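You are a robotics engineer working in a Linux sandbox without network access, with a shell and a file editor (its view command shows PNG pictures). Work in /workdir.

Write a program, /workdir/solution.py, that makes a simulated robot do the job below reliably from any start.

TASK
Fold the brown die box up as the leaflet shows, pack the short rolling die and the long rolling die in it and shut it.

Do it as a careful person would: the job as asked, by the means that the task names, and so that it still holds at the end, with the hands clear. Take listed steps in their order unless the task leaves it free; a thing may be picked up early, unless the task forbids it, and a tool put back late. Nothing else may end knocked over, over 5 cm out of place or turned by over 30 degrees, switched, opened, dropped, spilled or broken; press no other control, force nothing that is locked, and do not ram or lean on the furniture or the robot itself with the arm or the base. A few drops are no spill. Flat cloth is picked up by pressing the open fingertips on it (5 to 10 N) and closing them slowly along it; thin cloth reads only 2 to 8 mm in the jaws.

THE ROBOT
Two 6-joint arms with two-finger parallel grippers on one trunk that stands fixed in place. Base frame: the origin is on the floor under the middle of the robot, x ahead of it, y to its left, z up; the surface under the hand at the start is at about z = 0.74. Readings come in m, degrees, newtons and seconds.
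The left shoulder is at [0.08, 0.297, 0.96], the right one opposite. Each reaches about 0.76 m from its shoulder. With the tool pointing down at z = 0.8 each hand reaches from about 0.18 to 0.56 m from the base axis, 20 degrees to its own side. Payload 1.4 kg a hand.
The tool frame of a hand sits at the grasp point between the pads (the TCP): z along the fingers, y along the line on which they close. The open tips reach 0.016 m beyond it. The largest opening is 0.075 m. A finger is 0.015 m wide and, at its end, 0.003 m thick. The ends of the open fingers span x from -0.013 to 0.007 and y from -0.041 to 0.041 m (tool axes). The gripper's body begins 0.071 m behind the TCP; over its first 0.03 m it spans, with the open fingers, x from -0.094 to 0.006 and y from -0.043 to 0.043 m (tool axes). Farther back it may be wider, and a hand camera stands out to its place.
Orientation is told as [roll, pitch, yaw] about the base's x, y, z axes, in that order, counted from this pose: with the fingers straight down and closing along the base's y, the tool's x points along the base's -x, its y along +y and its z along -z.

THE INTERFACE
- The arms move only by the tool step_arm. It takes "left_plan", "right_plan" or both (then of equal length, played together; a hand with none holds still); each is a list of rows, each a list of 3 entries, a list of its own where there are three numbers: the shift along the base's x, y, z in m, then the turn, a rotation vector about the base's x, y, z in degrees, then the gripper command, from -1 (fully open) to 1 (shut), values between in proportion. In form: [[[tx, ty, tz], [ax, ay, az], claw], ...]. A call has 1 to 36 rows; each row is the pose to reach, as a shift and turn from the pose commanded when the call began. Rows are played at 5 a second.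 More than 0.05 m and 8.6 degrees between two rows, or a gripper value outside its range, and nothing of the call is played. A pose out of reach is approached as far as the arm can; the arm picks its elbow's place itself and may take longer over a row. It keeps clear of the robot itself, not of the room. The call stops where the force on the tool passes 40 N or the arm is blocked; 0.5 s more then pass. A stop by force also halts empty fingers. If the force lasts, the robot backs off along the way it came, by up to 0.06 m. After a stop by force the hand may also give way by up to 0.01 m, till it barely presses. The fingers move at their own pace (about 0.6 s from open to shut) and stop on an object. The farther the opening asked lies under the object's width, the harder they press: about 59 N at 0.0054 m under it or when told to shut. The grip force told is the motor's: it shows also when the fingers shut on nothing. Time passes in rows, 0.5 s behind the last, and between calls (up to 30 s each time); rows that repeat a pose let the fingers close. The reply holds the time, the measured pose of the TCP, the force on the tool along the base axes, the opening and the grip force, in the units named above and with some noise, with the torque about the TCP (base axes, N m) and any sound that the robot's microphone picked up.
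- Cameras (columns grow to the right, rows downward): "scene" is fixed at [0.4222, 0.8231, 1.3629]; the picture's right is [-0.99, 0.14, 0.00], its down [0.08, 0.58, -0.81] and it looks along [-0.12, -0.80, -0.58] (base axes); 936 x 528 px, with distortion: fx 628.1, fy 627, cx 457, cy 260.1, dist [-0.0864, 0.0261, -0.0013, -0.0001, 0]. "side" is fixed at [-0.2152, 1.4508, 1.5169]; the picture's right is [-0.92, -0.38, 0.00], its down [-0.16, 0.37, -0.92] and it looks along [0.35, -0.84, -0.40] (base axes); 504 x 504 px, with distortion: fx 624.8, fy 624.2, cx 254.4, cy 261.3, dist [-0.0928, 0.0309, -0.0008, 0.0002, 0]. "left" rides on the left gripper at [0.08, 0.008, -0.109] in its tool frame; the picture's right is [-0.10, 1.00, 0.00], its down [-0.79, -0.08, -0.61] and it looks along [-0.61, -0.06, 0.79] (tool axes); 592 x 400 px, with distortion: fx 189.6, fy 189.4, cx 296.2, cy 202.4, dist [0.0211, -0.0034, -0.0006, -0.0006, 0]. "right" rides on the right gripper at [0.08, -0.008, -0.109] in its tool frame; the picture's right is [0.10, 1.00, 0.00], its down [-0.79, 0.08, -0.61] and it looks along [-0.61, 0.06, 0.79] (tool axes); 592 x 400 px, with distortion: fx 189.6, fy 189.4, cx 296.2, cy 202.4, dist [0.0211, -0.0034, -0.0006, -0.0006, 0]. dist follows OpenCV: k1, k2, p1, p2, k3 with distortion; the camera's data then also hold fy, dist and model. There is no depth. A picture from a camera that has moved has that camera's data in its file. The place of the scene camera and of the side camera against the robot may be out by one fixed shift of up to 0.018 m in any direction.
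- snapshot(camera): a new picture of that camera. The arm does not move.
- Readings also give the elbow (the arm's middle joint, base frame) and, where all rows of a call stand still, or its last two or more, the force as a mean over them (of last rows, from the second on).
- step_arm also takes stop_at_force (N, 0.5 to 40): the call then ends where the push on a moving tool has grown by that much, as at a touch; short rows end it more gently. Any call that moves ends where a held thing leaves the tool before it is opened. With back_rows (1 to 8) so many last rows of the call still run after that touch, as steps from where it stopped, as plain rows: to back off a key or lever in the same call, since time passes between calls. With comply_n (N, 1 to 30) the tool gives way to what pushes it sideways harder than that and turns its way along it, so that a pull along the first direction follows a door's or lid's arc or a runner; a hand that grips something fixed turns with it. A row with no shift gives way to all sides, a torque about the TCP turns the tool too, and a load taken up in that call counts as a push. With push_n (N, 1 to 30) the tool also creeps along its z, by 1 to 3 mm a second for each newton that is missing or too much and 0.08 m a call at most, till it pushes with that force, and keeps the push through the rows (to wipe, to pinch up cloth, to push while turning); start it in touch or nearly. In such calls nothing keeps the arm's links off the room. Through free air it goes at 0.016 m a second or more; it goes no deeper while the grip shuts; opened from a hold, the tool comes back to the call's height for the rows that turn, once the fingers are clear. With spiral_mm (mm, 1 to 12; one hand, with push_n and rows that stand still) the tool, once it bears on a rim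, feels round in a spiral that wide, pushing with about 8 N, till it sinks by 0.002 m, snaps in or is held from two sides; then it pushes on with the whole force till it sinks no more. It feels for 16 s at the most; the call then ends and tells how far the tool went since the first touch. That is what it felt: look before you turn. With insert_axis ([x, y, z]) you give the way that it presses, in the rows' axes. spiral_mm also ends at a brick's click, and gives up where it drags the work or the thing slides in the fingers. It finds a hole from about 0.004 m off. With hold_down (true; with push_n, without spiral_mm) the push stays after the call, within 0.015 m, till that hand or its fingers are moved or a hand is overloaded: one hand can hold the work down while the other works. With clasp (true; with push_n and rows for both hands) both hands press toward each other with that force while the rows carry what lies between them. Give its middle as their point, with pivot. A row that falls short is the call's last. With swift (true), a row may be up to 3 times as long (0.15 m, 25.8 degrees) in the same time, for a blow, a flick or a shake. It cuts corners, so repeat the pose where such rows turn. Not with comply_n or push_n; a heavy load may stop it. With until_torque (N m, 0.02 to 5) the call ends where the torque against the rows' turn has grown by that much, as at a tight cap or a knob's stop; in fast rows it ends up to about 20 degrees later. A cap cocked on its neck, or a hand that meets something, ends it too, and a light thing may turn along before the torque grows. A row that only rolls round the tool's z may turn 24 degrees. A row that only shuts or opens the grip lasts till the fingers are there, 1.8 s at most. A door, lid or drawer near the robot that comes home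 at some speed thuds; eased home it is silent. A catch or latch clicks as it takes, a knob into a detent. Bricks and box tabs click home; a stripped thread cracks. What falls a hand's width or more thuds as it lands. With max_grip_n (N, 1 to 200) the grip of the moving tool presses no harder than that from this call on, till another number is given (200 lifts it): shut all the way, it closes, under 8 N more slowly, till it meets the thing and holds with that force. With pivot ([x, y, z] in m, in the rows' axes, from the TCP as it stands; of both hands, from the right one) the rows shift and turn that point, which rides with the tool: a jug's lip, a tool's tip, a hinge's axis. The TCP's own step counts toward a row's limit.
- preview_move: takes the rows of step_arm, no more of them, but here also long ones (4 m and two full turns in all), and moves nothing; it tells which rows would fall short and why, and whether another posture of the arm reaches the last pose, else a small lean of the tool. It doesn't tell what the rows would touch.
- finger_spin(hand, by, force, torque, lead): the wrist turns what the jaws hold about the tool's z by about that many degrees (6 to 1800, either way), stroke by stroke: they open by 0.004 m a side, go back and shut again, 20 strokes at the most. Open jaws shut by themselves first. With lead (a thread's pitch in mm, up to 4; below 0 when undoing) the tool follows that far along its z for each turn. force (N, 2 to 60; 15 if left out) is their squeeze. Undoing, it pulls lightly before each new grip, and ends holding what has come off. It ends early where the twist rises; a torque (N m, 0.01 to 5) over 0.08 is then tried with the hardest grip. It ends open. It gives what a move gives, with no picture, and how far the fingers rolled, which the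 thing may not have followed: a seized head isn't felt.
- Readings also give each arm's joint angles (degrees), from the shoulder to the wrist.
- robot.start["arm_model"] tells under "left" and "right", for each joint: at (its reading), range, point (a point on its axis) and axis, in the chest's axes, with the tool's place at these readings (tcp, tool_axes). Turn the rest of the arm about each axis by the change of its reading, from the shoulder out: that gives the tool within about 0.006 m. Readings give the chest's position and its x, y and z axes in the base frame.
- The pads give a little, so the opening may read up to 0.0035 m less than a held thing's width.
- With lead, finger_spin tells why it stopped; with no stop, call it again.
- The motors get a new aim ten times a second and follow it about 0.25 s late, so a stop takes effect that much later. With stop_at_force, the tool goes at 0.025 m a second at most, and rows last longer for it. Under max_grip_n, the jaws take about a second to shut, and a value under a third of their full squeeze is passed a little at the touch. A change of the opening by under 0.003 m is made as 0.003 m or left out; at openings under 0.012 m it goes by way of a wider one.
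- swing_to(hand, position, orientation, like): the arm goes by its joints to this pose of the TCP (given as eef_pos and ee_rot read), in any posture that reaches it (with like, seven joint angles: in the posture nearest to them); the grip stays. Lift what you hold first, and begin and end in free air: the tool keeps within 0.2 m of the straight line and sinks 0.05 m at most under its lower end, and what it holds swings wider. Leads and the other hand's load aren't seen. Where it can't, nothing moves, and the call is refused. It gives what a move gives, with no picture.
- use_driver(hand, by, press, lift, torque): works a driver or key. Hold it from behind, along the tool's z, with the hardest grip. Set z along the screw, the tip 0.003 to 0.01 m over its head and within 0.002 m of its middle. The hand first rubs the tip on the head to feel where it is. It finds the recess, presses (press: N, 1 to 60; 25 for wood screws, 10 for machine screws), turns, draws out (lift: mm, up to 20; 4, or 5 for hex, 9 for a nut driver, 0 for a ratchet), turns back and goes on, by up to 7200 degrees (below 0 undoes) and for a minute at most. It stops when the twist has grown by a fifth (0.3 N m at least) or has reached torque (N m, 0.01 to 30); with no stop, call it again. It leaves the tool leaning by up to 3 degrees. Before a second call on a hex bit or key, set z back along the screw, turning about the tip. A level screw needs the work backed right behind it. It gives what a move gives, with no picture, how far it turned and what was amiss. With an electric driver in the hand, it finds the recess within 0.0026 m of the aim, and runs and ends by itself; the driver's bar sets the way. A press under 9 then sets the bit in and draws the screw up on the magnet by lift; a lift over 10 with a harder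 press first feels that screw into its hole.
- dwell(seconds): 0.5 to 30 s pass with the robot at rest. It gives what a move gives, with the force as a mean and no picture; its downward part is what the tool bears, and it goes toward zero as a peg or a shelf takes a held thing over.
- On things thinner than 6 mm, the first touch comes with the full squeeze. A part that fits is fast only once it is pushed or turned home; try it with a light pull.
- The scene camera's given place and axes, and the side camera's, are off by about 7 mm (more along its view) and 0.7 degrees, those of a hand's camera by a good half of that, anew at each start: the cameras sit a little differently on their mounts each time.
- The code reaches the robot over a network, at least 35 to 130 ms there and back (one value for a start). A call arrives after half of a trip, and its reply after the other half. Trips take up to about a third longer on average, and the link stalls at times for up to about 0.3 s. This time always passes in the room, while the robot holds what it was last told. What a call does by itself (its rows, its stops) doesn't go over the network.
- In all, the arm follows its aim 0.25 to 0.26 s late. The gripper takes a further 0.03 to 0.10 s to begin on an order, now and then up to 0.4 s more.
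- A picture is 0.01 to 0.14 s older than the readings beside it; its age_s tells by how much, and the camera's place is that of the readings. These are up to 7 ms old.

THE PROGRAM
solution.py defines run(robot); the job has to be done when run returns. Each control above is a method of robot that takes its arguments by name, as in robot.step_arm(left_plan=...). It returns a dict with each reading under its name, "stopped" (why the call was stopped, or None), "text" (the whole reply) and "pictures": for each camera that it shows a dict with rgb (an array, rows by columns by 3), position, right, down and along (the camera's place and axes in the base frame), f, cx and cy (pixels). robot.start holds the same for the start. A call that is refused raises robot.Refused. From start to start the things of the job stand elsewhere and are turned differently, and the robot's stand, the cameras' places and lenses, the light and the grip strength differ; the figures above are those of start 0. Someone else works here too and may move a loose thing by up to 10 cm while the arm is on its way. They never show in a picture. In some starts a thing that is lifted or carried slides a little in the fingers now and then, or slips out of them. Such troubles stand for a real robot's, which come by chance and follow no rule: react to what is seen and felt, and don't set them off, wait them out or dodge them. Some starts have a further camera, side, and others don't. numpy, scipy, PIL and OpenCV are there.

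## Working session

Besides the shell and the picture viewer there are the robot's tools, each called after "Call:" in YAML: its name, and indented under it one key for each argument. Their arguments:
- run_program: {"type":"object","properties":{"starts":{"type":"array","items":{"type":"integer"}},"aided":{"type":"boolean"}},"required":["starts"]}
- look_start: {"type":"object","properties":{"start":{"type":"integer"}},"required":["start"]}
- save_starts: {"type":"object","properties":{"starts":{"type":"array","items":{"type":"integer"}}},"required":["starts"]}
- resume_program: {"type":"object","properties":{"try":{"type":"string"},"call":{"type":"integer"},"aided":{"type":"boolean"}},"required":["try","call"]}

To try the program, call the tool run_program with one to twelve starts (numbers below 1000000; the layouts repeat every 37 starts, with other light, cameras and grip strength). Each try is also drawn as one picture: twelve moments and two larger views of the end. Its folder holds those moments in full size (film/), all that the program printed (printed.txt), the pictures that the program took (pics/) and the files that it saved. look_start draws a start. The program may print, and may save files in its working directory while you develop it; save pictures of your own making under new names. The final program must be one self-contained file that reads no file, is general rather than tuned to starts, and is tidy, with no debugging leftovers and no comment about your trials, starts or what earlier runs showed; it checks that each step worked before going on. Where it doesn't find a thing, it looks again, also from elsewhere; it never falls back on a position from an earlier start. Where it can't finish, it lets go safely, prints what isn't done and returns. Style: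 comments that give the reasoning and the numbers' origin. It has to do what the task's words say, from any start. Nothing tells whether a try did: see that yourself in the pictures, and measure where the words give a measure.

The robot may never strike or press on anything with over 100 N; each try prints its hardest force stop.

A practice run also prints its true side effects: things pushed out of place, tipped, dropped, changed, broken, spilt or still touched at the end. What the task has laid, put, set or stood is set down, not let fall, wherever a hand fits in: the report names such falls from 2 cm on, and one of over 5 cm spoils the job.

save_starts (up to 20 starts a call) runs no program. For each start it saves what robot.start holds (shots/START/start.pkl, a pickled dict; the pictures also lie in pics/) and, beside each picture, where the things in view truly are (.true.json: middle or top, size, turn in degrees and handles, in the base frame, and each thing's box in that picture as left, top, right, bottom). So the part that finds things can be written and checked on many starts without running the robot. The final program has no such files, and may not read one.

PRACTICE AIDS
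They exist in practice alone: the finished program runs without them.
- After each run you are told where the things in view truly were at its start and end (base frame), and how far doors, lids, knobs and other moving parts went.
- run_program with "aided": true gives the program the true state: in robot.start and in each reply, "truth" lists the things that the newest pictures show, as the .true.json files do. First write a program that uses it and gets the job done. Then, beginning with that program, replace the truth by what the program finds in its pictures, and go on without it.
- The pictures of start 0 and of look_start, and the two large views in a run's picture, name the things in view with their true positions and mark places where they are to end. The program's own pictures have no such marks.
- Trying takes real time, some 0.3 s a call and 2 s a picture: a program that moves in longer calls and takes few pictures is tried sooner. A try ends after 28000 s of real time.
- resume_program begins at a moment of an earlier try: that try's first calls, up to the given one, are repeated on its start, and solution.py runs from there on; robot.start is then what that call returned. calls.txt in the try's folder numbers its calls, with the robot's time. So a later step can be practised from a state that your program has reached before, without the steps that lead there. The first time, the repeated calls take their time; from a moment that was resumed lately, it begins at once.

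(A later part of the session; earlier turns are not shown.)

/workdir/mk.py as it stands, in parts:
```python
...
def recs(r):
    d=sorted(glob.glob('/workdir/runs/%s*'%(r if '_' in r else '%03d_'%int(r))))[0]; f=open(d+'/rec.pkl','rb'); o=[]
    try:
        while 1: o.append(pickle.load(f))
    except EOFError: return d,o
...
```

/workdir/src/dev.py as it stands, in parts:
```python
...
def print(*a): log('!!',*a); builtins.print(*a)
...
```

```bash
cd /workdir && cat src/80_job.py src/dev.py && cat fr.py fr2.py
```

```text
# --------------------------------------------------------- packing, shutting

class Job(Folding):

    def pack(self, index):
        """Lay a die in the box, along the front wall: the short one at the back, the long one at the front,
        with room for the fingers beside them and for the wings and the flap to come in."""
        die, (u, v) = self.dies[index], ((22, 25), (-19, -12))[index]
        if self.contains(die):
            return
        if self.holder is not None:
            self.carry(BENCH)
            self.release()
        arm, lean = self.pick(die)
        if lean < 0:
            # Over the box the wrist cannot lean that way.
            self.put_aside(die, arm, lean)
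            arm, lean = self.pick(die)

        def at(height):
            # The die weighs about 2.5 N.
            return self.bench.aim((-v, u, height), rpy(0, -lean), force=(0, 0, 2.5 * (height > 10)))

        self.approach(lambda: [(arm, at(90))], height=self.overhead() if arm.aim.p[1] > -100 else 90)
        self.check_grip(arm, Die.WIDTH + 0.5)
        self.move((arm, at(70), at(16)), step=8)
        self.lay(arm, at(CARD + 6))
        laid = die.at(self.box.frame.sub(u, v, 90))
        self.travel((arm, arm.raised(self.bench.aim((30, 0, 100), rpy(), OPEN), 0)), height=75)
        picture = self.eyes.take(arm)
        steel = 1 - picture.spread_out(picture.card, CARD + Die.HEIGHT)[cells(laid.solids()) > 0].mean()
        expect(steel > 0.4, "the die is not seen in the box")
        die.state = laid.state

    @staticmethod
    def along_lid(back, lid, r):
        """A point of the lid that far from its hinge."""
        return vec(0, HALF_U, CARD / 2) + WALL * spoke(1, back) + r * spoke(1, back + lid)

    def on_lid(self, back, lid, push=0.0, off=0.0, ahead=0.0):
        """Shut fingertips on the lid's outside, a little beyond its middle."""
        angle = back + lid
        return self.bench.aim(self.along_lid(back, lid, 62) + (3.5 + off) * spoke(1, angle - 90),
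                              rpy(-np.interp(angle, [35, 90, 145, 180], [62, 55, 52, 42])),
                              force=push * spoke(1, angle + 90) + ahead * spoke(1, angle))

    def lid_to(self, lid, most, ahead):
        """A move for `strive`. The push ahead keeps the back wall upright."""
        return self.left, self.on_lid(89.5, lid, ahead=ahead), self.bench.R @ spoke(1, 180 + lid), 2, most

    def tuck_flap(self):
        """The left hand brings the lid down; the right one first backs the box, then tucks the flap in."""
        pusher, helper, bench, on_lid = self.left, self.right, self.bench, self.on_lid

        def on_flap(flap, off=0.0, down=0.0):
            """Shut fingertips against the flap's tip, with the lid at 55 degrees."""
            point = self.along_lid(90, 55, 102.8) + 44 * spoke(1, 145 + flap) - vec(0, 5 + off, 10)
            return bench.aim(point, rpy(np.interp(flap, [70, 110], [0, 15])), force=(0, 0, -down))

        def backing(off=0.0, push=0.0):
            return bench.aim((0, -HALF_U - 4.5 - off, 44), rpy(35), force=(0, push, 0))

        back, lid, flap = self.angle("back"), self.angle("lid"), self.angle("flap")
        near = on_lid(back, lid, off=12)
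        self.travel((helper, backing(15)), height=90)
        self.travel((pusher, near._replace(p=near.p + bench.R @ vec(0, 70, 0))), height=120)
        self.move((pusher, near), (helper, backing()), step=10)
        self.move((pusher, on_lid(back, lid), on_lid(back + 8, lid + 5, 2), on_lid(72, lid + 12, 2.3)), step=6)
        self.move((pusher, on_lid(82, lid + 15, 2.4), on_lid(88, 35, 2.6, 1)), (helper, backing(0, 1)), step=6)
        self.move((pusher, on_lid(89, 45, 2.6, 1)), step=6)
        # At 55 degrees the wings are inside the sides and the flap's tip is still above the front wall.
        expect(self.strive(self.lid_to(55, 8, 1))[0] < 5, "a wing catches on the box's side")
        self.wait(3)
        before = on_flap(flap, 15)
        self.move((helper, backing(10), backing()._replace(p=before.p + bench.R @ vec(0, -10, -15)), before, on_flap(flap)),
                  step=10)
        for angle in 75, 90, 102, 112:
            tuck = on_flap(angle, down=np.interp(angle, [75, 100], [2, 0]))
            self.strive(self.lid_to(55, 12, 3), (helper, tuck, bench.R[:, 1], 2, 9))
        for angle in 62, 68, 73:
            short = self.strive(self.lid_to(angle, 20, 3))[0]
        expect(short < 5, "the flap catches on the front wall")
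        loose = up(helper.aim, 0)
        self.move((helper, *[loose._replace(p=loose.p + bench.R @ step) for step in (vec(0, -15, 3), vec(0, -70, 30))]),
                  (pusher, on_lid(90, 74, 4, ahead=1)), step=8)

    def shut(self):
        arm, bent = self.left, [("back", "lid"), "flap"]
        self.withdraw(arm)
        self.approach(lambda: [(self.right, self.bench.aim((0, -90, 110), rpy(20), OPEN))], bent=bent)
        # Without the flap in the box, the back wall and the lid spring much further open than this.
        if self.angle("back") + self.angle("lid") < 155:
            self.tuck_flap()
        else:
            self.withdraw(self.right)
            self.travel((arm, self.on_lid(90, 74, off=20)), height=120)
        for angle in 82, 90:
            self.strive(self.lid_to(angle, 14, 0))
        self.wait(12)
        self.move((arm, self.on_lid(90, 90), self.on_lid(90, 90, off=90)), step=8)
        self.wait(8)
        self.note({"back": 89, "lid": 90, "flap": 89})
        # A gaping lid hardly shows from above, so it is looked at from the front and from behind.
        self.approach(lambda: [(each, each.lookout) for each in self.arms], height=150, bent=bent)
        expect(self.angle("back") + self.angle("lid") > 172, "the lid does not stay shut")

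    def steps(self):
        return [("find the blank and the dies", self.take_stock),
                ("move the short die aside", partial(self.clear_away, 0)),
                ("move the long die aside", partial(self.clear_away, 1)),
                ("lay the blank straight", self.straighten),
                ("fold up the first side", partial(self.fold_side, self.left)),
                ("fold up the second side", partial(self.fold_side, self.right)),
                ("fold in the far front ear", partial(self.fold_ear, self.right, 1)),
                ("fold in the near front ear", partial(self.fold_ear, self.right, -1)),
                ("lift the inner wall", self.prise_front),
                ("raise and lock the front wall", self.raise_front),
                ("fold in the far back ear", partial(self.fold_ear, self.left, 1)),
                ("fold in the near back ear", partial(self.fold_ear, self.left, -1)),
                ("raise the back wall", self.raise_back),
                ("fold the left wing", partial(self.fold_wing, "left")),
                ("fold the right wing", partial(self.fold_wing, "right")),
                ("fold the flap", self.fold_flap),
                ("stand the lid up", self.raise_back),
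                ("pack the short die", partial(self.pack, 0)),
                ("pack the long die", partial(self.pack, 1)),
                ("shut the lid", self.shut),
                ("clear the hands", partial(self.withdraw, *self.arms))]

    def work(self, steps):
        """Each step gets four tries; gives the steps that are left undone."""
        for i, (what, step) in enumerate(steps):
            for _ in range(4):
                try:
                    step()
                    if any(arm.lost for arm in self.arms):
                        self.back_off()
                    break
                except Trouble as trouble:
                    print("Could not %s: %s." % (what, trouble))
                    self.back_off()
            else:
                return [what for what, _ in steps[i:]]
        return []


def run(robot):
    job = Job(robot)
    undone = job.work(job.steps())
    print("Not done: " + ", ".join(undone) + "." if undone else "The box is folded, packed and shut.")
# ---- development layer
import pickle,sys,re,time,zlib,builtins
LOG=open('log.txt','w')
def log(*a): builtins.print(*[np.round(x,1).tolist() if isinstance(x,(np.ndarray,float)) else x for x in a],file=LOG,flush=True)
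def print(*a): log('!!',*a); builtins.print(*a)
SH={'left side':'Ls','right side':'Rs','left front ear':'Lf','right front ear':'Rf','left back ear':'Lb','right back ear':'Rb','front wall':'F','wall top':'T','inner wall':'I','back wall':'B','lid':'Lid','left lid wing':'Lw','right lid wing':'Rw','lid flap':'Fl'}
MINE={k.replace('lid ','').replace(' wall','').replace('wall ',''):v for k,v in SH.items()}
def dump(job):
    P=lambda a: tuple(a) if isinstance(a,Aim) else a
    return pickle.dumps(dict(arms=[{k:P(v) for k,v in a.__dict__.items()} for a in job.arms],scene=job.eyes.scene,box=job.box and job.box.state,
        holder=job.holder and job.holder.name,dies=[d.state for d in job.dies],free=None if job.free is None else zlib.compress(job.free.tobytes()),
        place=job.place and (*job.place.p[:2],job.place.yaw),sightings=[(s.arm and s.arm.name,*s[1:]) for s in job.eyes.sightings],places=job.eyes.places,extra={k:v for k,v in job.__dict__.items() if k in('heard',)}))
def caller():
    f=sys._getframe(2); names=[]
    while f:
        if f.f_code.co_name not in('call','send','play','<lambda>','move','wait','take','<listcomp>','strive','work','go','run','traced','timed','<module>','look','locate','approach','step','wrapped'): names.append(f.f_code.co_name+':'+str(f.f_lineno-f.f_code.co_firstlineno))
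        if f.f_code.co_name=='work': break
        f=f.f_back
    return names[0] if names else '?'
class Link:
    """logs every call"""
    def __init__(s,r): s.r=r; s.start=r.start; s.n=0; s.th={}; s.job=None; s.step=None; s.prev={}; s.note(r.start); s.Refused=r.Refused; s.out=open('rec.pkl','wb'); s.dry=type(r).__name__=='Fake'; s.last=None
    def note(s,r):
        for t in r.get('truth',[]): s.th[t['name']]=t
        s.fresh={t['name'] for t in r.get('truth',[])}
    def ang(s,k): return s.th['brown die box '+{v:k for k,v in SH.items()}[k]]['now']
    def box(s):
        b=s.th['brown die box']; return Box(b['centre'][0]*1000,b['centre'][1]*1000,b['yaw']+90).but({m:s.ang(v) for m,v in MINE.items() if 'brown die box '+{v:k for k,v in SH.items()}[v] in s.th})
    def state(s,full=False):
        if 'brown die box' not in s.th: return ''
        b=s.th['brown die box']; now={v:(round(s.ang(v)),) for k,v in SH.items() if 'brown die box '+k in s.th}
        now['@']=(*np.round(np.array(b['centre'])*1000-[0,0,741]),wrap(b['yaw']+90),b['tilt'])
        for k in('short','long'):
            d=s.th.get(k+' rolling die')
            if d: now[k]=(*np.round(np.array(d['centre'])*1000-[0,0,748]),(d['yaw']+90)%180-90,d['tilt'])
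        ch={k:v for k,v in now.items() if full or abs(np.array(v)-s.prev.get(k,0)).max()>1.6}; s.prev.update(ch)
        return ' '.join(k+'='+','.join('%d'%round(x) for x in v) for k,v in ch.items())
    def errors(s,B):
        if 'brown die box' not in s.th: return ' '.join('%s=%.0f'%(MINE.get(k,k),v) for k,v in B.state.items() if abs(v)>3)
        T=s.box().state; return ' '.join('%s%+.0f'%(MINE.get(k,k),wrap(B.state[k]-T[k])) for k in B.state if abs(wrap(B.state[k]-T[k]))>(2.5 if k in('x','y','yaw') else 4.5))
    def flush(s):
        if s.last: s.last['job']=dump(s.job); s.last['step']=s.step; pickle.dump(s.last,s.out); s.out.flush(); s.last=None
    def __getattr__(s,name):
        def call(**k):
            s.flush(); tag=caller()
            r=getattr(s.r,name)(**k); s.n+=1; s.note(r); b=s.job
            e=dict(n=s.n,name=name,tag=tag,th=dict(s.th),fresh=s.fresh,r={k:v for k,v in r.items() if k not in('pictures','text','truth')})
            if name=='snapshot': e['cam']=k['camera']; e['pic']={**r['pictures'][k['camera']],'rgb':None}
            elif name!='preview_move':
                o=[]
                for a in b.arms:
                    a.read(r)
                    if a.name+'_plan' in k:
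                        d=np.round(a.where().p-a.aim.p)
                        if abs(d).max()>3.5 and len(k[a.name+'_plan'])<36: o.append('%s%d,%d,%d'%(a.name[0],*d))
                        if .7<a.gap<72 and abs(a.gap-a.aim.gap)>1.5 and len(k[a.name+'_plan'])<36: o.append('g%.1f'%a.gap)
                x=[l.replace('; the commanded pose is now the measured one','').replace('stopped in ','')[:130] for l in r['text'].split('\n') if l and not re.match('(left|right)(_| joints)|chest|t:|truth|stops so',l)]
                log(s.n,tag,*o,s.state(),*x)
            s.last=e
            return r
        return call
def setup(robot):
    global STATE
    L=Link(robot)
    if STATE: STATE=STATE[0][1] if L.dry else min(STATE,key=lambda s:abs(s[0]-np.r_[robot.start['t']/1000,robot.start['left_eef_pos'],robot.start['right_eef_pos']]).sum())[1]
    if STATE: L.start={**robot.start,'pictures':pickle.loads(STATE)[3]}
    for p in L.start['pictures'].values(): p.setdefault('rgb',np.zeros((9,9,3),np.uint8))
    j=L.job=Job(L); first=0
    if STATE:
        L.n,th,d,_,first=pickle.loads(STATE); L.th={**th,**L.th}; d=pickle.loads(d); A={a.name:a for a in j.arms}
        for a,e in zip(j.arms,d['arms']): a.__dict__.update({k:v for k,v in e.items() if k not in('rest','lookout')}); a.aim=Aim(*a.aim); a.command=Aim(*a.command) if len(a.command)==4 else Aim(*a.command,a.aim.gap,np.zeros(3))
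        j.eyes.scene=d['scene']; j.box=Box(0,0,0).but(d['box']); j.holder=A.get(d['holder']); j.dies=[Die(0,0,0,0).but(v) for v in d['dies']]
        j.free=np.frombuffer(zlib.decompress(d['free']),np.uint8).reshape(GRID.shape[:2]); j.place=Frame(*d['place']); j.eyes.places=d['places']; j.eyes.sightings=[Sighting(A.get(s[0]),*s[1:]) for s in d['sightings']]; j.__dict__.update(d['extra'])
    else: pickle.dump({c:{k:v for k,v in p.items() if k!='rgb'} for c,p in robot.start['pictures'].items()},open('cams.pkl','wb'))
    return L,j,first
_play=Robot.play
def play(s,rows,**k): s.link.flush(); _play(s,rows,**k)
Robot.play=play
_fit=fit; FITS=[]
def fit(*a,**k): r=_fit(*a,**k); FITS.append(r); return r
_look=Handling.locate
def look(s,a,bent,loose):
    n=len(FITS)
    try: return _look(s,a,bent,loose)
    finally:
        f=max([f for f in FITS[n:] if f.points>=FITS[n].points],key=lambda f:f.points-2*f.strays,default=None)
        if f: log('   look %d/%d'%(f.points,f.strays)+''.join('*%d/%d'%(g.points,g.strays) for g in FITS[n:] if len(FITS)-n>2),s.link.errors(s.box),*[x.name[0]+str(x.nudge.round().astype(int).tolist()).replace(' ','') for x in a if abs(x.nudge).max()>2])
Handling.locate=look
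_survey=Preparing.survey
def survey(s,views):
    n=len(FITS)
    try: return _survey(s,views)
    finally: log('   survey',*['%d/%d'%(f.points,f.strays) for f in FITS[n:]],s.link.errors(s.box),*[len(a.tip_errors) for a in s.arms])
Preparing.survey=survey
_follow=Preparing.follow
def follow(s,die,arm):
    r=_follow(s,die,arm); log('   die',die_error(s.link,die)); return r
Preparing.follow=follow
def die_error(L,die):
    T=[t for n,t in L.th.items() if 'rolling' in n]
    if not T: return die.frame.p[:2].round().tolist()
    t=min(T,key=lambda t:np.linalg.norm(np.array(t['centre'][:2])*1000-die.frame.p[:2]))
    return '%s %+d,%+d %+d L%d'%(t['name'][:5],*(die.frame.p[:2]-np.array(t['centre'][:2])*1000).round(),(die.state['yaw']-t['yaw']+90)%180-90,die.state['length'])
class Stop(Exception): pass
def run(robot):
    L,j,first=setup(robot); fails=[0]
    if L.dry: robot.patch(globals(),L,j)
    def wrapped(i,what,f):
        def step():
            L.step=i; L.flush(); L.step=None; log('#',i,what,'t=%d'%j.reply['t'])
            try: f()
            except Trouble as e:
                fails[0]+=1
                if fails[0]>FAILS: log('!! STOP',e); L.snapshot(camera='scene'); raise Stop(e)
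                raise
            if i==0: log('   dies',*[die_error(L,d) for d in j.dies],'place',j.place.p[:2],j.place.yaw)
        return what,step
    try:
        u=j.work([wrapped(i,*s) for i,s in enumerate(j.steps())][first:LAST+1]); L.step=None if u else LAST+1; log('END',u,L.state(True))
    except Stop: pass
    finally: L.flush()
SPLIT={}; SNAP={}
_send=Robot.send
def send(s,poses,options):
    tag=caller_of(); n=SPLIT.get(tag,SPLIT.get(tag.split(':')[0],36))
    r=_send(s,{a:r[:n] for a,r in poses.items()},options)
    if n<36:
        log('      at',*[(a.name[0],s.bench.local(a.where().p).round().astype(int).tolist(),round(a.gap)) for a in poses])
        for c in SNAP.get(tag,()): s.link.snapshot(camera=c)
    return r
def caller_of(): return caller()
Robot.send=send

_curl=Folding.curl_front
def curl(s): _curl(s); log('   curled',s.link.state(True)[20:70]); s.link.snapshot(camera='right'); s.link.snapshot(camera='scene')
Folding.curl_front=curl
import glob,sys,pickle,re,numpy as np,mk
for d in sorted(x for g in sys.argv[1:] for x in glob.glob('runs/'+g+'*')):
    f=open(d+'/rec.pkl','rb'); o=[]
    try:
        while 1: o.append(pickle.load(f))
    except EOFError: pass
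    L=open(d+'/log.txt').read()
    if '# 9 ' not in L: continue
    sec=L[L.index('# 9 '):]; sec=re.split(r'\n# \d+ ',sec[4:])[0]; by={e['n']:e for e in o}
    A=lambda e,k:round(e['th']['brown die box '+k]['now'])
    S=lambda e:'F%d T%d I%d e%d s%d'%(A(e,'front wall'),A(e,'wall top'),A(e,'inner wall'),A(e,'left front ear'),A(e,'left side'))
    lk=[l for l in sec.split('\n') if 'look' in l][:2]; out=[d[5:].replace('start',''),' '.join(re.findall(r'y[+-]\d+|r\[.*\]',lk[0])) or '-']
    cur=re.search(r'F=(\d+) T=(\d+) I=(-?\d+) B',sec); out.append('c%s/%s/%s'%cur.groups() if cur else '')
    for l in sec.split('\n'):
        m=re.match(r'(\d+) raise_front:(\d+) (r\S+)?',l)
        if m and (m.group(2) in('24','41','43','53') or 'click' in l): out.append('|%s %s %s%s'%(m.group(2),(m.group(3) or 'r')[1:],S(by[int(m.group(1))]) if m.group(2) in('24','41') else 'T%d'%A(by[int(m.group(1))],'wall top'),' C'*l.count('click')))
    print(*out)
import glob,sys,pickle,re,numpy as np,mk
for d in sorted(x for g in sys.argv[1:] for x in glob.glob('runs/'+g+'*')):
    f=open(d+'/rec.pkl','rb'); o=[]
    try:
        while 1: o.append(pickle.load(f))
    except EOFError: pass
    out=[d[5:].replace('start','')]; A=lambda e,k:e['th']['brown die box '+k]['now']
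    for e in o:
        t=e['tag']
        if t.startswith('raise_front') and t[-2:] in('45','46','52','53'):
            r=e['r']; out.append('|%s g%.1f %.0fN %.0f/%.0f/%.0f%s%s'%(t[-2:],1000*r['right_finger_gap'],r['right_gripper_force'],A(e,'front wall'),A(e,'wall top'),A(e,'inner wall'),' z%.0f'%r['right_wrist_force'][2] if t[-2:]=='53' else '',' C' if 'click' in str(r.get('heard')) else ''))
    print(*out[:9])
```

```bash
cd /workdir && ls runs | tail -22; for d in runs/056* runs/057*; do echo == $d; grep -v "look" $d/log.txt | cut -c1-170 | tail -48; done
```

```text
054_start13
054_start15
054_start24
054_start31
054_start5
054_start6
054_start8
054_start9
055_start53
055_start54
055_start55
055_start56
055_start57
055_start59
055_start60
055_start64
055_start67
055_start70
055_start71
055_start73
057_start54
058_start57
== runs/056*
== runs/057_start54
      curl 128.5
      tips [-55, 17] [-17, 16] g38.5 2N [2, 0, 3]
243 raise_front:25 r-5,-5,-13 F=89 I=56
      curl 140.0
      tips [-57, 14] [-22, 13] g34.2 3N [0, 0, 3]
244 raise_front:27 r-4,0,1 g8.6 T=69 I=111
      tips [-56, 9] [-48, 9] g8.6 40N [5, 6, -1]
245 raise_front:29 
246 raise_front:30 r-3,-4,1 I=107
247 raise_front:31 r-3,-5,-3 g14.4 
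248 test:2 g9.4 I=110
   TEST a 0 4 14 -> g9.4 10N
249 test:2 g9.4 
   TEST a 0 4 14 -> g9.4 10N
250 test:3 r-1,-4,0 
251 test:2 r1,0,-4 g9.0 T=74 I=106
   TEST b 0 4 7 -> g9.0 24N
252 test:2 r1,0,-4 g9.0 
   TEST b 0 4 7 -> g9.0 24N
253 test:2 r1,0,-4 g9.0 
   TEST b 0 4 14 -> g9.0 24N
254 test:2 r1,-1,-4 g9.0 
   TEST b 0 4 20 -> g9.0 24N
255 test:3 r0,-4,0 T=78 I=101
256 test:2 r0,-4,0  heard: click, click
   TEST c 9 4 200 -> g8.6 60N
257 test:2 r0,-4,0 
   TEST c 9 4 200 -> g8.6 60N
258 test:3 r0,-4,1 
259 test:2 r1,-4,1 
   TEST d 8 4 200 -> g9.4 12N
260 test:2 r1,-4,1 
   TEST d 8 4 200 -> g9.4 11N
261 test:3 r1,-4,0 T=80
262 test:2 g9.0 
   TEST e 7 4 200 -> g9.0 36N
263 test:3 r1,-4,0 
264 test:2 g9.0 
   TEST f 0 4 10 -> g9.0 25N
265 test:3 r1,-4,0 I=99
266 test:2 g9.0 
   TEST g 0 6 7.9 -> g9.0 24N
267 test:2 g9.0 
   TEST g 0 4 16 -> g9.0 25N
268 test:3 r0,-4,1 
269 test:2 r1,-4,1 
   TEST h 8 4 200 -> g9.0 34N
270 test:3 r-1,-4,1 grep: runs/056*/log.txt: No such file or directory
```

```bash
cd /workdir && python3 fr.py 053 054 055 | cut -c1-230
```

```text
053_1 r[0,-1,3]  |24 -4,3,1 F88 T26 I46 e90 s78 |41 -1,3,14 F91 T33 I96 e92 s84 |43 -1,7,24 T54 |53 -2,5,16 T60 |53 -2,5,16 T60 |53 -3,5,15 T60
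053_2 -  |24  F88 T56 I2 e96 s80 |41  F90 T99 I43 e93 s91 |43 1,2,7 T70 |53 -2,2,17 T81 C C
053_21 r[0,0,4]  |24  F88 T57 I1 e98 s79 |41 -1,-3,-5 F90 T99 I50 e92 s91 |43 0,2,9 T70 |53 -3,2,16 T81 C C
053_24 r[0,0,3]  |24  F90 T14 I54 e91 s78 |41 -1,2,20 F91 T20 I101 e92 s82 |43 0,9,32 T33 |53 1,5,3 T59 |53 -2,3,15 T60 |53 -3,3,16 T60
053_3 -  |24  F86 T55 I2 e98 s76 |41 0,1,-5 F89 T97 I49 e90 s90 |43 -2,6,0 T72 |43  T72 |52  T82 C C |53 0,3,20 T82
053_31 r[-1,0,3]  |24  F86 T57 I1 e96 s79 |41 0,3,22 F91 T85 I21 e103 s92 |43 1,4,12 T74 |46  T81 C C
053_4 -  |24  F91 T57 I2 e106 s77 |41 -3,-5,-10 F90 T98 I53 e91 s90 |43  T69 |53 -2,-1,17 T81 C C
053_5 y-5  |24  F86 T28 I35 e89 s78 |41 1,4,13 F91 T37 I93 e93 s84 |43 1,8,22 T55 |53 3,10,0 T61 |53 1,9,12 T61 |53 0,7,13 T60
053_7 r[1,1,2]  |24  F89 T51 I2 e96 s80 |41 -7,-4,-11 F89 T97 I57 e90 s90 |41  F89 T97 I56 e90 s90 |43 -5,1,-1 T72 |53 -1,2,18 T81 C C
053_8 -  |24  F86 T23 I48 e89 s77 |41 -1,9,30 F92 T17 I80 e103 s81 |43 -1,14,45 T0 |53 -9,10,57 T20
054_0 r[0,1,4] c28/64/1 |24  F88 T57 I1 e95 s81 |41 -2,-2,-4 F90 T98 I50 e92 s91 |43 -1,2,6 T70 |53 -2,1,20 T81 C C
054_1 r[0,-1,3] c32/56/5 |24  F91 T51 I5 e100 s79 |41 -3,-3,-6 F90 T98 I51 e91 s90 |43 -1,1,5 T70 |53 -1,1,13 T83 C C
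054_10 - c34/60/0 |24  F91 T53 I0 e102 s79 |41 -2,-4,-11 F90 T98 I51 e92 s90 |43 -3,7,3 T81 |43  T73 |52 1,0,-4 T81 C C |53 -1,-1,19 T81
054_12 r[0,1,2] c32/61/-1 |24  F92 T55 I-1 e100 s81 |41 -5,-5,-12 F89 T97 I55 e90 s90 |41  F89 T97 I55 e90 s90 |43 -6,6,1 T83 |43  T70 |53 0,3,19 T81 C C
054_13 r[0,1,3] c32/60/0 |24  F91 T54 I0 e99 s81 |41 -3,-5,-11 F89 T97 I55 e90 s90 |43 -4,5,-3 T78 |43  T68 |53  T84 C C
054_15 r[0,0,4] c31/64/-1 |24  F91 T58 I-1 e102 s80 |41 -4,-5,-13 F89 T97 I56 e90 s90 |43  T68 |53 -4,0,19 T78 |54 -8,-6,0 T80 C C
054_24 r[0,0,3] c30/64/-1 |24  F91 T58 I-1 e104 s78 |41 -2,-2,-5 F90 T98 I50 e92 s90 |43 1,1,4 T70 |53 -2,1,21 T80 C C
054_31 r[-1,0,3] c34/53/0 |24  F90 T49 I0 e96 s80 |41 -2,-4,-5 F90 T94 I53 e91 s90 |43 -1,1,6 T69 |53  T70 |53 -3,0,17 T70 |53 -4,1,18 T69
054_5 y-4 c31/56/2 |24  F88 T51 I2 e95 s79 |41 -1,-1,-5 F90 T98 I49 e92 s91 |43 -1,3,9 T71 |53 2,5,1 T86 C C
054_6 - c28/63/0 |24  F88 T57 I0 e99 s78 |41  F90 T98 I43 e92 s90 |43 1,3,7 T70 |53 2,5,2 T86 C C
054_8 y-3 c32/58/0 |24  F90 T53 I0 e98 s81 |41  F90 T98 I46 e92 s91 |43 0,2,6 T68 |53 -2,2,13 T81 C C
054_9 y-3 r[0,1,2] c30/55/2 |24  F90 T50 I2 e96 s80 |41 -2,-1,-7 F90 T98 I51 e92 s90 |43 -2,4,6 T70 |53 -1,2,23 T81 C C
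055_53 r[0,0,3] c27/66/-1 |24  F89 T60 I-1 e99 s81 |41 0,-3,-4 F90 T99 I49 e92 s91 |43 1,1,7 T70 |53 -1,0,19 T80 C C
055_54 y+3 r[0,2,3] c32/59/0 |24  F91 T53 I0 e99 s81 |41 -5,-5,-9 F90 T98 I53 e90 s90 |43 -4,0,6 T69 |53 -3,0,17 T70 |53 -4,0,18 T69 |53 -2,1,12 T70
055_55 r[-1,2,5] c27/62/0 |24  F88 T56 I0 e99 s77 |41 -4,-1,-13 F90 T97 I53 e90 s90 |43  T69 |53 -3,4,16 T80 C C
055_56 r[0,0,4] c29/65/0 |24 1,-2,-4 F87 T60 I0 e96 s80 |41  F90 T99 I43 e92 s91 |43 1,1,8 T74 |46  T81 C C
055_57 - c34/58/-1 |24  F92 T52 I0 e102 s79 |41 0,-1,30 F91 T59 I38 e106 s86 |43 3,1,46 T92 |53 -5,5,58 T75
055_59 - c32/59/0 |24  F90 T52 I0 e98 s81 |41 -2,-2,-8 F90 T98 I50 e90 s90 |43 -2,2,4 T71 |53 -2,3,14 T81 C C
055_60 - c33/60/-1 |24  F91 T53 I-1 e100 s81 |41 3,-2,25 F91 T56 I51 e99 s86 |43 3,-1,5 T70 |53 1,-2,17 T80 C C
055_64 r[1,3,1] c33/60/0 |24  F90 T54 I0 e97 s81 |41 -2,-4,-9 F90 T96 I54 e90 s90 |43 -2,0,6 T70 |53 -2,0,18 T80 C C
055_67 r[1,0,4] c30/60/1 |24  F88 T55 I1 e97 s80 |41 -4,-4,-8 F90 T98 I52 e91 s90 |43 -4,0,7 T69 |53 -4,0,17 T69 |53 -6,1,16 T80 C C
055_71 - c27/65/6 |24  F92 T59 I11 e108 s79 |41  F90 T98 I45 e92 s90 |43  T75 |46  T81 C C
055_73 r[0,0,3] c33/57/0 |24  F91 T51 I0 e98 s81 |41 -2,-4,-10 F90 T97 I54 e90 s90 |43 -3,5,0 T78 |43  T73 |52 -1,-2,-5 T79 C C |53 -2,-1,16 T80
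```

```bash
cd /workdir && for d in runs/058_start57 runs/057_start54; do echo == $d; grep -v "look" $d/log.txt | cut -c1-170 | sed -n '/curled/,/TEST a/p' | paste - - - | sed 's/  */ /g; s/\t/ /g' | cut -c1-220; done; grep -n "^# 9" -A45 runs/055_start57/log.txt | cut -c1-170
```

```text
== runs/058_start57
 curled =91 Lb=-1 Rb=-1 F=34 T=58 I=0 B=0 Lid=0 Lw=0 Rw=0  196 raise_front:8 Lf=102 Rf=101 F=92 T=53 197 raise_front:25 r-2,-4,-5 Rf=104
 curl 47.8  tips [-56, 33] [-27, 78] g53.4 1N [-4, -4, -2] 198 raise_front:25 r-1,-4,-4 Ls=81 Lf=105 T=61 I=2
 curl 59.3  tips [-56, 34] [-21, 73] g53.4 0N [4, -3, -3] 199 raise_front:25 r0,-5,-3 Ls=83 T=63 I=10
 curl 70.8  tips [-58, 35] [-17, 69] g53.1 0N [1, -4, 1] 200 raise_front:25 r0,-7,1 Rs=84 Rf=106 T=67 I=15
 curl 82.4  tips [-59, 40] [-15, 65] g50.2 0N [-3, -6, 9] 201 raise_front:25 r0,-10,5 T=62 I=27
 curl 93.9  tips [-62, 44] [-15, 61] g50.2 0N [0, -6, 12] 202 raise_front:25 r0,-9,13 Ls=85 I=29
 curl 105.4  tips [-61, 51] [-15, 59] g46.7 0N [-4, -9, 14] 203 raise_front:25 r0,-7,18 Rs=86 I=34
 curl 116.9  tips [-59, 57] [-16, 57] g43.2 0N [-1, -6, 14] 204 raise_front:25 r0,-4,23 Rf=104 T=59 I=41
 curl 128.5  tips [-55, 55] [-16, 55] g39.4 0N [0, -4, 16] 205 raise_front:25 r0,-3,26 g36.2 Ls=87 Lf=103 T=53 I=54
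 curl 140.0  tips [-55, 52] [-19, 52] g36.2 8N [-4, -3, 18] 
== runs/057_start54
 curled =92 Lb=-1 Rb=-1 F=31 T=60 I=0 B=0 Lid=0 Lw=0 Rw=0  234 raise_front:8 Lf=98 Rf=97 F=90 T=54 235 raise_front:25 r-2,-3,-4 
 curl 47.8  tips [-55, 34] [-26, 79] g54.0 1N [-3, -4, -5] 236 raise_front:25 Ls=82 Lf=100 Rf=101 F=92 T=56 I=7
 curl 59.3  tips [-55, 37] [-19, 78] g53.6 0N [-1, -3, -2] 237 raise_front:25 r0,-4,-3 T=54 I=26
 curl 70.8  tips [-55, 35] [-16, 68] g50.8 1N [-2, -5, 3] 238 raise_front:25 r1,-7,-1 Rf=99 I=39
 curl 82.4  tips [-59, 37] [-15, 63] g50.8 0N [0, -6, 8] 239 raise_front:25 r1,-10,4 g50.8 Ls=84 Rs=84 Lf=98 T=52 I=46
 curl 93.9  tips [-63, 43] [-15, 60] g50.8 0N [-4, -8, 11] 240 raise_front:25 r-7,-4,-19 Ls=89 Rs=89 Lf=89 Rf=89 F=87 T=87 I=48
 curl 105.4  tips [-55, 20] [-10, 27] g46.1 1N [-4, -3, 3] 241 raise_front:25 r-7,-5,-19 T=89 I=52
 curl 116.9  tips [-56, 20] [-14, 20] g42.5 2N [-6, -7, 0] 242 raise_front:25 r-6,-4,-16 T=95
 curl 128.5  tips [-55, 17] [-17, 16] g38.5 2N [2, 0, 3] 243 raise_front:25 r-5,-5,-13 F=89 I=56
 curl 140.0  tips [-57, 14] [-22, 13] g34.2 3N [0, 0, 3] 244 raise_front:27 r-4,0,1 g8.6 T=69 I=111
 tips [-56, 9] [-48, 9] g8.6 40N [5, 6, -1] 245 raise_front:29  246 raise_front:30 r-3,-4,1 I=107
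247 raise_front:31 r-3,-5,-3 g14.4  248 test:2 g9.4 I=110  TEST a 0 4 14 -> g9.4 10N
134:# 9 raise and lock the front wall t=385
135-171 travel:2 
136-   look 302/6 x+3 I-5 Ls+5 Rf-5
137-174 travel:2 
138-   look 267/14 y+4 I-5 Ls+5 Rf-5
139-177 hold_tray:7 
140-178 press:1 l0,-2,5 
141-179 curl_front:28 
142-180 clamp:3 g2.2 F=7 T=23
143-181 lift:2 g2.2 F=60 T=8 I=-7 @=390,-6,0,90,0
144-182 lift:3 
145-183 lift:5 F=32 T=14 I=-1
146-184 curl_front:31 
147-185 curl_front:32 
148-186 clamp:3 g2.6 F=34 T=7 I=-3
149-187 curl_front:34 r2,-5,12 g2.6 F=11 T=98 I=9
150-188 curl_front:36 T=100 I=7
151-189 curl_front:37 r2,-6,0 g2.2 F=0 T=69 I=2
152-190 lift:2 r1,1,6 g2.2 F=64 T=49 I=-1
153-191 lift:3 
154-192 lift:5 F=34 T=58
155-193 curl_front:39 
156-   curled =91 Lb=-1 Rb=-1 F=34 T=58 I=-1 B=0 Lid=0 Lw=0 Rw=0
157-196 raise_front:24 Lf=102 Rf=103 F=92 T=52
158-197 raise_front:41 r0,-1,30 g36.2 Ls=86 Rs=86 Lf=106 Rf=105 T=59 I=38
159-198 raise_front:43 r3,1,46 Ls=90 Rs=90 Lf=90 Rf=90 F=87 T=92 I=27
160-199 raise_front:45 
161-200 raise_front:46 r2,4,46 T=96 I=24
162-201 raise_front:51 r2,3,24 F=89
163-202 raise_front:52 r3,4,24 T=90
164-203 raise_front:53 r-5,5,58 Ls=87 Rs=87 Lf=88 Rf=88 F=80 T=75 I=29 @=385,-2,0,89,0 row 15 (right hand): the arm was blocked (hand on something outside)
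165-!! Could not raise and lock the front wall: stopped in row 15 (right hand): the arm was blocked (hand on something outside); the commanded pose is now the measured on
166-204 free:8 
167-205 free:10 r5,-1,-14 Ls=83 Rs=83 F=51 T=58
168-206 travel:2 r5,-1,-14 
169-207 regain:3 
170-208 travel:2 
171-209 rest:4 
172-210 release:4 
173-211 travel:2 
174-212 regain:3 
175-213 travel:2 
176-214 rest:4 
177:# 9 raise and lock the front wall t=483
178-215 travel:2 
179-   look 168/4*168/4*168/4*44/22*43/24 x+3 y+3 F-52 T-37 I-28
180-218 travel:2 
181-   look 181/10 y+4 F-52 T-37 I-28
182-221 hold_tray:7 l-2,1,-4 
183-222 press:1 l1,-2,5 
184-223 curl_front:28 
185-224 clamp:3 
186-!! Could not raise and lock the front wall: the right hand holds 0.0 mm, not 3.
187-225 free:8 
188-226 free:10 
189-227 travel:2 
190-228 travel:2 
191-229 rest:4 
192-230 release:4 
193-231 travel:2 
194-232 travel:2 
195-233 rest:4 
196:# 9 raise and lock the front wall t=517
197-234 travel:2 
198-   look 170/4*169/5*170/4*26/23 x+3 F-51 T-37 I-28
199-237 travel:2 
200-   look 178/10 y+4 F-51 T-37 I-28
201-240 hold_tray:7 
202-241 press:1 l-1,-1,4 @=386,-4,0,89,0
203-242 curl_front:28 
204-243 clamp:3 
205-!! Could not raise and lock the front wall: the right hand holds 0.0 mm, not 3.
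206-244 free:8 
207-245 free:10 
208-246 travel:2 
209-247 travel:2 
210-248 rest:4 
211-249 release:4 
212-250 travel:2 
213-251 travel:2 
214-252 rest:4 
215:# 9 raise and lock the front wall t=551
216-253 travel:2 
217-   look 170/5*170/5*170/5*27/22 x+4 F-49 T-37 I-28
218-256 travel:2 
219-   look 180/11 y+3 F-49 T-37 I-28
220-259 hold_tray:7 
221-260 press:1 l0,-2,6 
222-261 curl_front:28 
223-262 clamp:3 r2,4,2 
224-!! Could not raise and lock the front wall: the right hand holds 0.0 mm, not 3.
225-263 free:8 
226-264 free:10 
227-265 travel:2 
228-266 travel:2 
229-267 rest:4 
230-268 release:4 
231-269 travel:2 
232-270 travel:2 
233-271 rest:4 
234-END ['raise and lock the front wall', 'fold in the far back ear', 'fold in the near back ear', 'raise the back wall', 'fold the left wing', 'fold the right wing', 'fo
```

```bash
cd /workdir && python3 fr2.py 054 055 | sed 's/|45[^|]*//' | cut -c1-200; grep -h "curled" runs/055*/log.txt | head -0; python3 - <<'E'
import mk,glob,pickle
for d in sorted(glob.glob('runs/055*'))[:12]:
    _,o=mk.recs(d[5:]); 
    print(d[5:],[(e['step'],round(e['th']['brown die box left side']['now']),round(e['th']['brown die box right side']['now']),round(e['th']['brown die box left front ear']['now'])) for e in o if e['step'] in(6,7,8,9)][:4])
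E
```

```text
054_0 |46 g15.5 0N 90/70/109 |52 g8.9 28N 90/73/107 |53 g8.9 29N 90/81/99 z32 C
054_1 |46 g15.3 0N 90/70/109 |52 g8.8 18N 90/69/111 |53 g9.4 21N 90/83/97 z29 C
054_10 |46 g14.8 0N 90/78/101 |52 g8.9 29N 90/81/99 C |53 g8.9 29N 90/81/99 z34
054_12 |46 g15.0 0N 90/70/109 |52 g8.7 27N 90/70/110 |53 g9.0 28N 90/81/99 z32 C
054_13 |46 g15.4 1N 90/70/105 |52 g8.8 18N 90/69/111 |53 g9.1 21N 90/84/96 z24 C
054_15 |46 g14.6 0N 90/70/107 |52 g8.6 34N 90/70/110 |53 g8.9 35N 90/78/102 z30
054_24 |46 g14.8 0N 90/70/109 |52 g8.7 28N 90/70/110 |53 g9.0 30N 90/80/100 z32 C
054_31 |46 g15.3 0N 89/72/102 |52 g11.1 11N 90/70/106 |53 g10.7 9N 90/70/109 z23 |52 g8.6 35N 90/70/110 |53 g8.6 36N 90/70/110 z31 |52 g8.6 36N 90/69/111 |53 g8.6 36N 90/69/111 z32
054_5 |46 g15.6 0N 90/70/109 |52 g9.1 12N 90/70/110 |53 g9.1 14N 90/86/95 z23 C
054_6 |46 g14.8 0N 90/70/109 |52 g9.4 11N 90/69/109 |53 g9.4 10N 90/86/94 z24 C
054_8 |46 g15.4 0N 89/71/102 |52 g10.8 8N 90/70/107 |53 g9.1 20N 90/81/100 z30 C
054_9 |46 g15.4 0N 90/70/109 |52 g8.9 22N 90/70/110 |53 g9.1 23N 90/81/100 z34 C
055_53 |46 g15.4 0N 90/70/109 |52 g8.9 28N 90/76/105 |53 g8.9 28N 90/80/100 z32 C
055_54 |46 g14.8 0N 90/70/107 |52 g8.6 34N 90/69/111 |53 g8.6 33N 90/70/110 z31 |52 g8.6 35N 90/68/112 |53 g8.6 35N 90/69/111 z31 |52 g8.6 33N 90/70/111 |53 g8.6 32N 90/70/110 z28
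055_55 |46 g15.0 1N 90/70/108 |52 g8.8 32N 90/70/110 |53 g8.8 32N 90/80/100 z32 C
055_56 |46 g14.7 1N 90/81/98 C
055_57 |46 g15.0 1N 88/96/24 |52 g0.6 0N 90/90/24 |53 g0.6 0N 80/75/29 z6
055_59 |46 g15.5 0N 90/70/109 |52 g8.9 18N 90/69/111 |53 g9.2 20N 90/81/100 z29 C
055_60 |46 g15.5 0N 90/70/109 |52 g8.9 25N 90/74/106 |53 g8.9 25N 90/80/100 z31 C
055_64 |46 g15.4 0N 90/70/109 |52 g9.0 23N 90/73/107 |53 g9.0 23N 90/80/100 z31 C
055_67 |46 g14.7 0N 90/70/107 |52 g8.6 37N 90/69/111 |53 g8.6 36N 90/69/111 z32 |52 g8.8 26N 90/70/110 |53 g9.0 26N 90/80/100 z30 C
055_70
055_71 |46 g15.6 0N 90/81/98 C
055_73 |46 g15.4 0N 90/76/102 |52 g9.0 27N 90/79/101 C |53 g9.2 28N 90/80/101 z30
055_start53 [(6, 82, 82, -1), (7, 82, 81, -1), (8, 80, 82, 88), (9, 80, 82, 88)]
055_start54 [(6, 82, 82, -1), (7, 82, 81, -1), (8, 80, 83, 90), (9, 80, 83, 90)]
055_start55 [(6, 82, 81, -1), (7, 82, 80, -1), (8, 77, 82, 87), (9, 77, 81, 87)]
055_start56 [(6, 82, 82, -1), (7, 82, 81, -1), (8, 80, 83, 92), (9, 80, 83, 92)]
055_start57 [(6, 82, 82, -1), (7, 82, 81, -1), (8, 79, 83, 91), (9, 79, 82, 90)]
055_start59 [(6, 82, 83, -1), (7, 82, 81, -1), (8, 81, 83, 90), (9, 81, 83, 89)]
055_start60 [(6, 82, 82, -1), (7, 82, 80, -1), (8, 80, 82, 89), (9, 80, 82, 89)]
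055_start64 [(6, 83, 82, -1), (7, 82, 80, -1), (8, 80, 82, 90), (9, 80, 82, 90)]
055_start67 [(6, 83, 82, -1), (7, 83, 81, -1), (8, 80, 82, 90), (9, 80, 82, 90)]
055_start70 []
055_start71 [(6, 82, 82, -1), (7, 81, 82, -1), (8, 78, 83, 90), (9, 78, 83, 90)]
055_start73 [(6, 82, 83, -1), (7, 82, 81, -1), (8, 81, 83, 90), (9, 81, 83, 90)]
```

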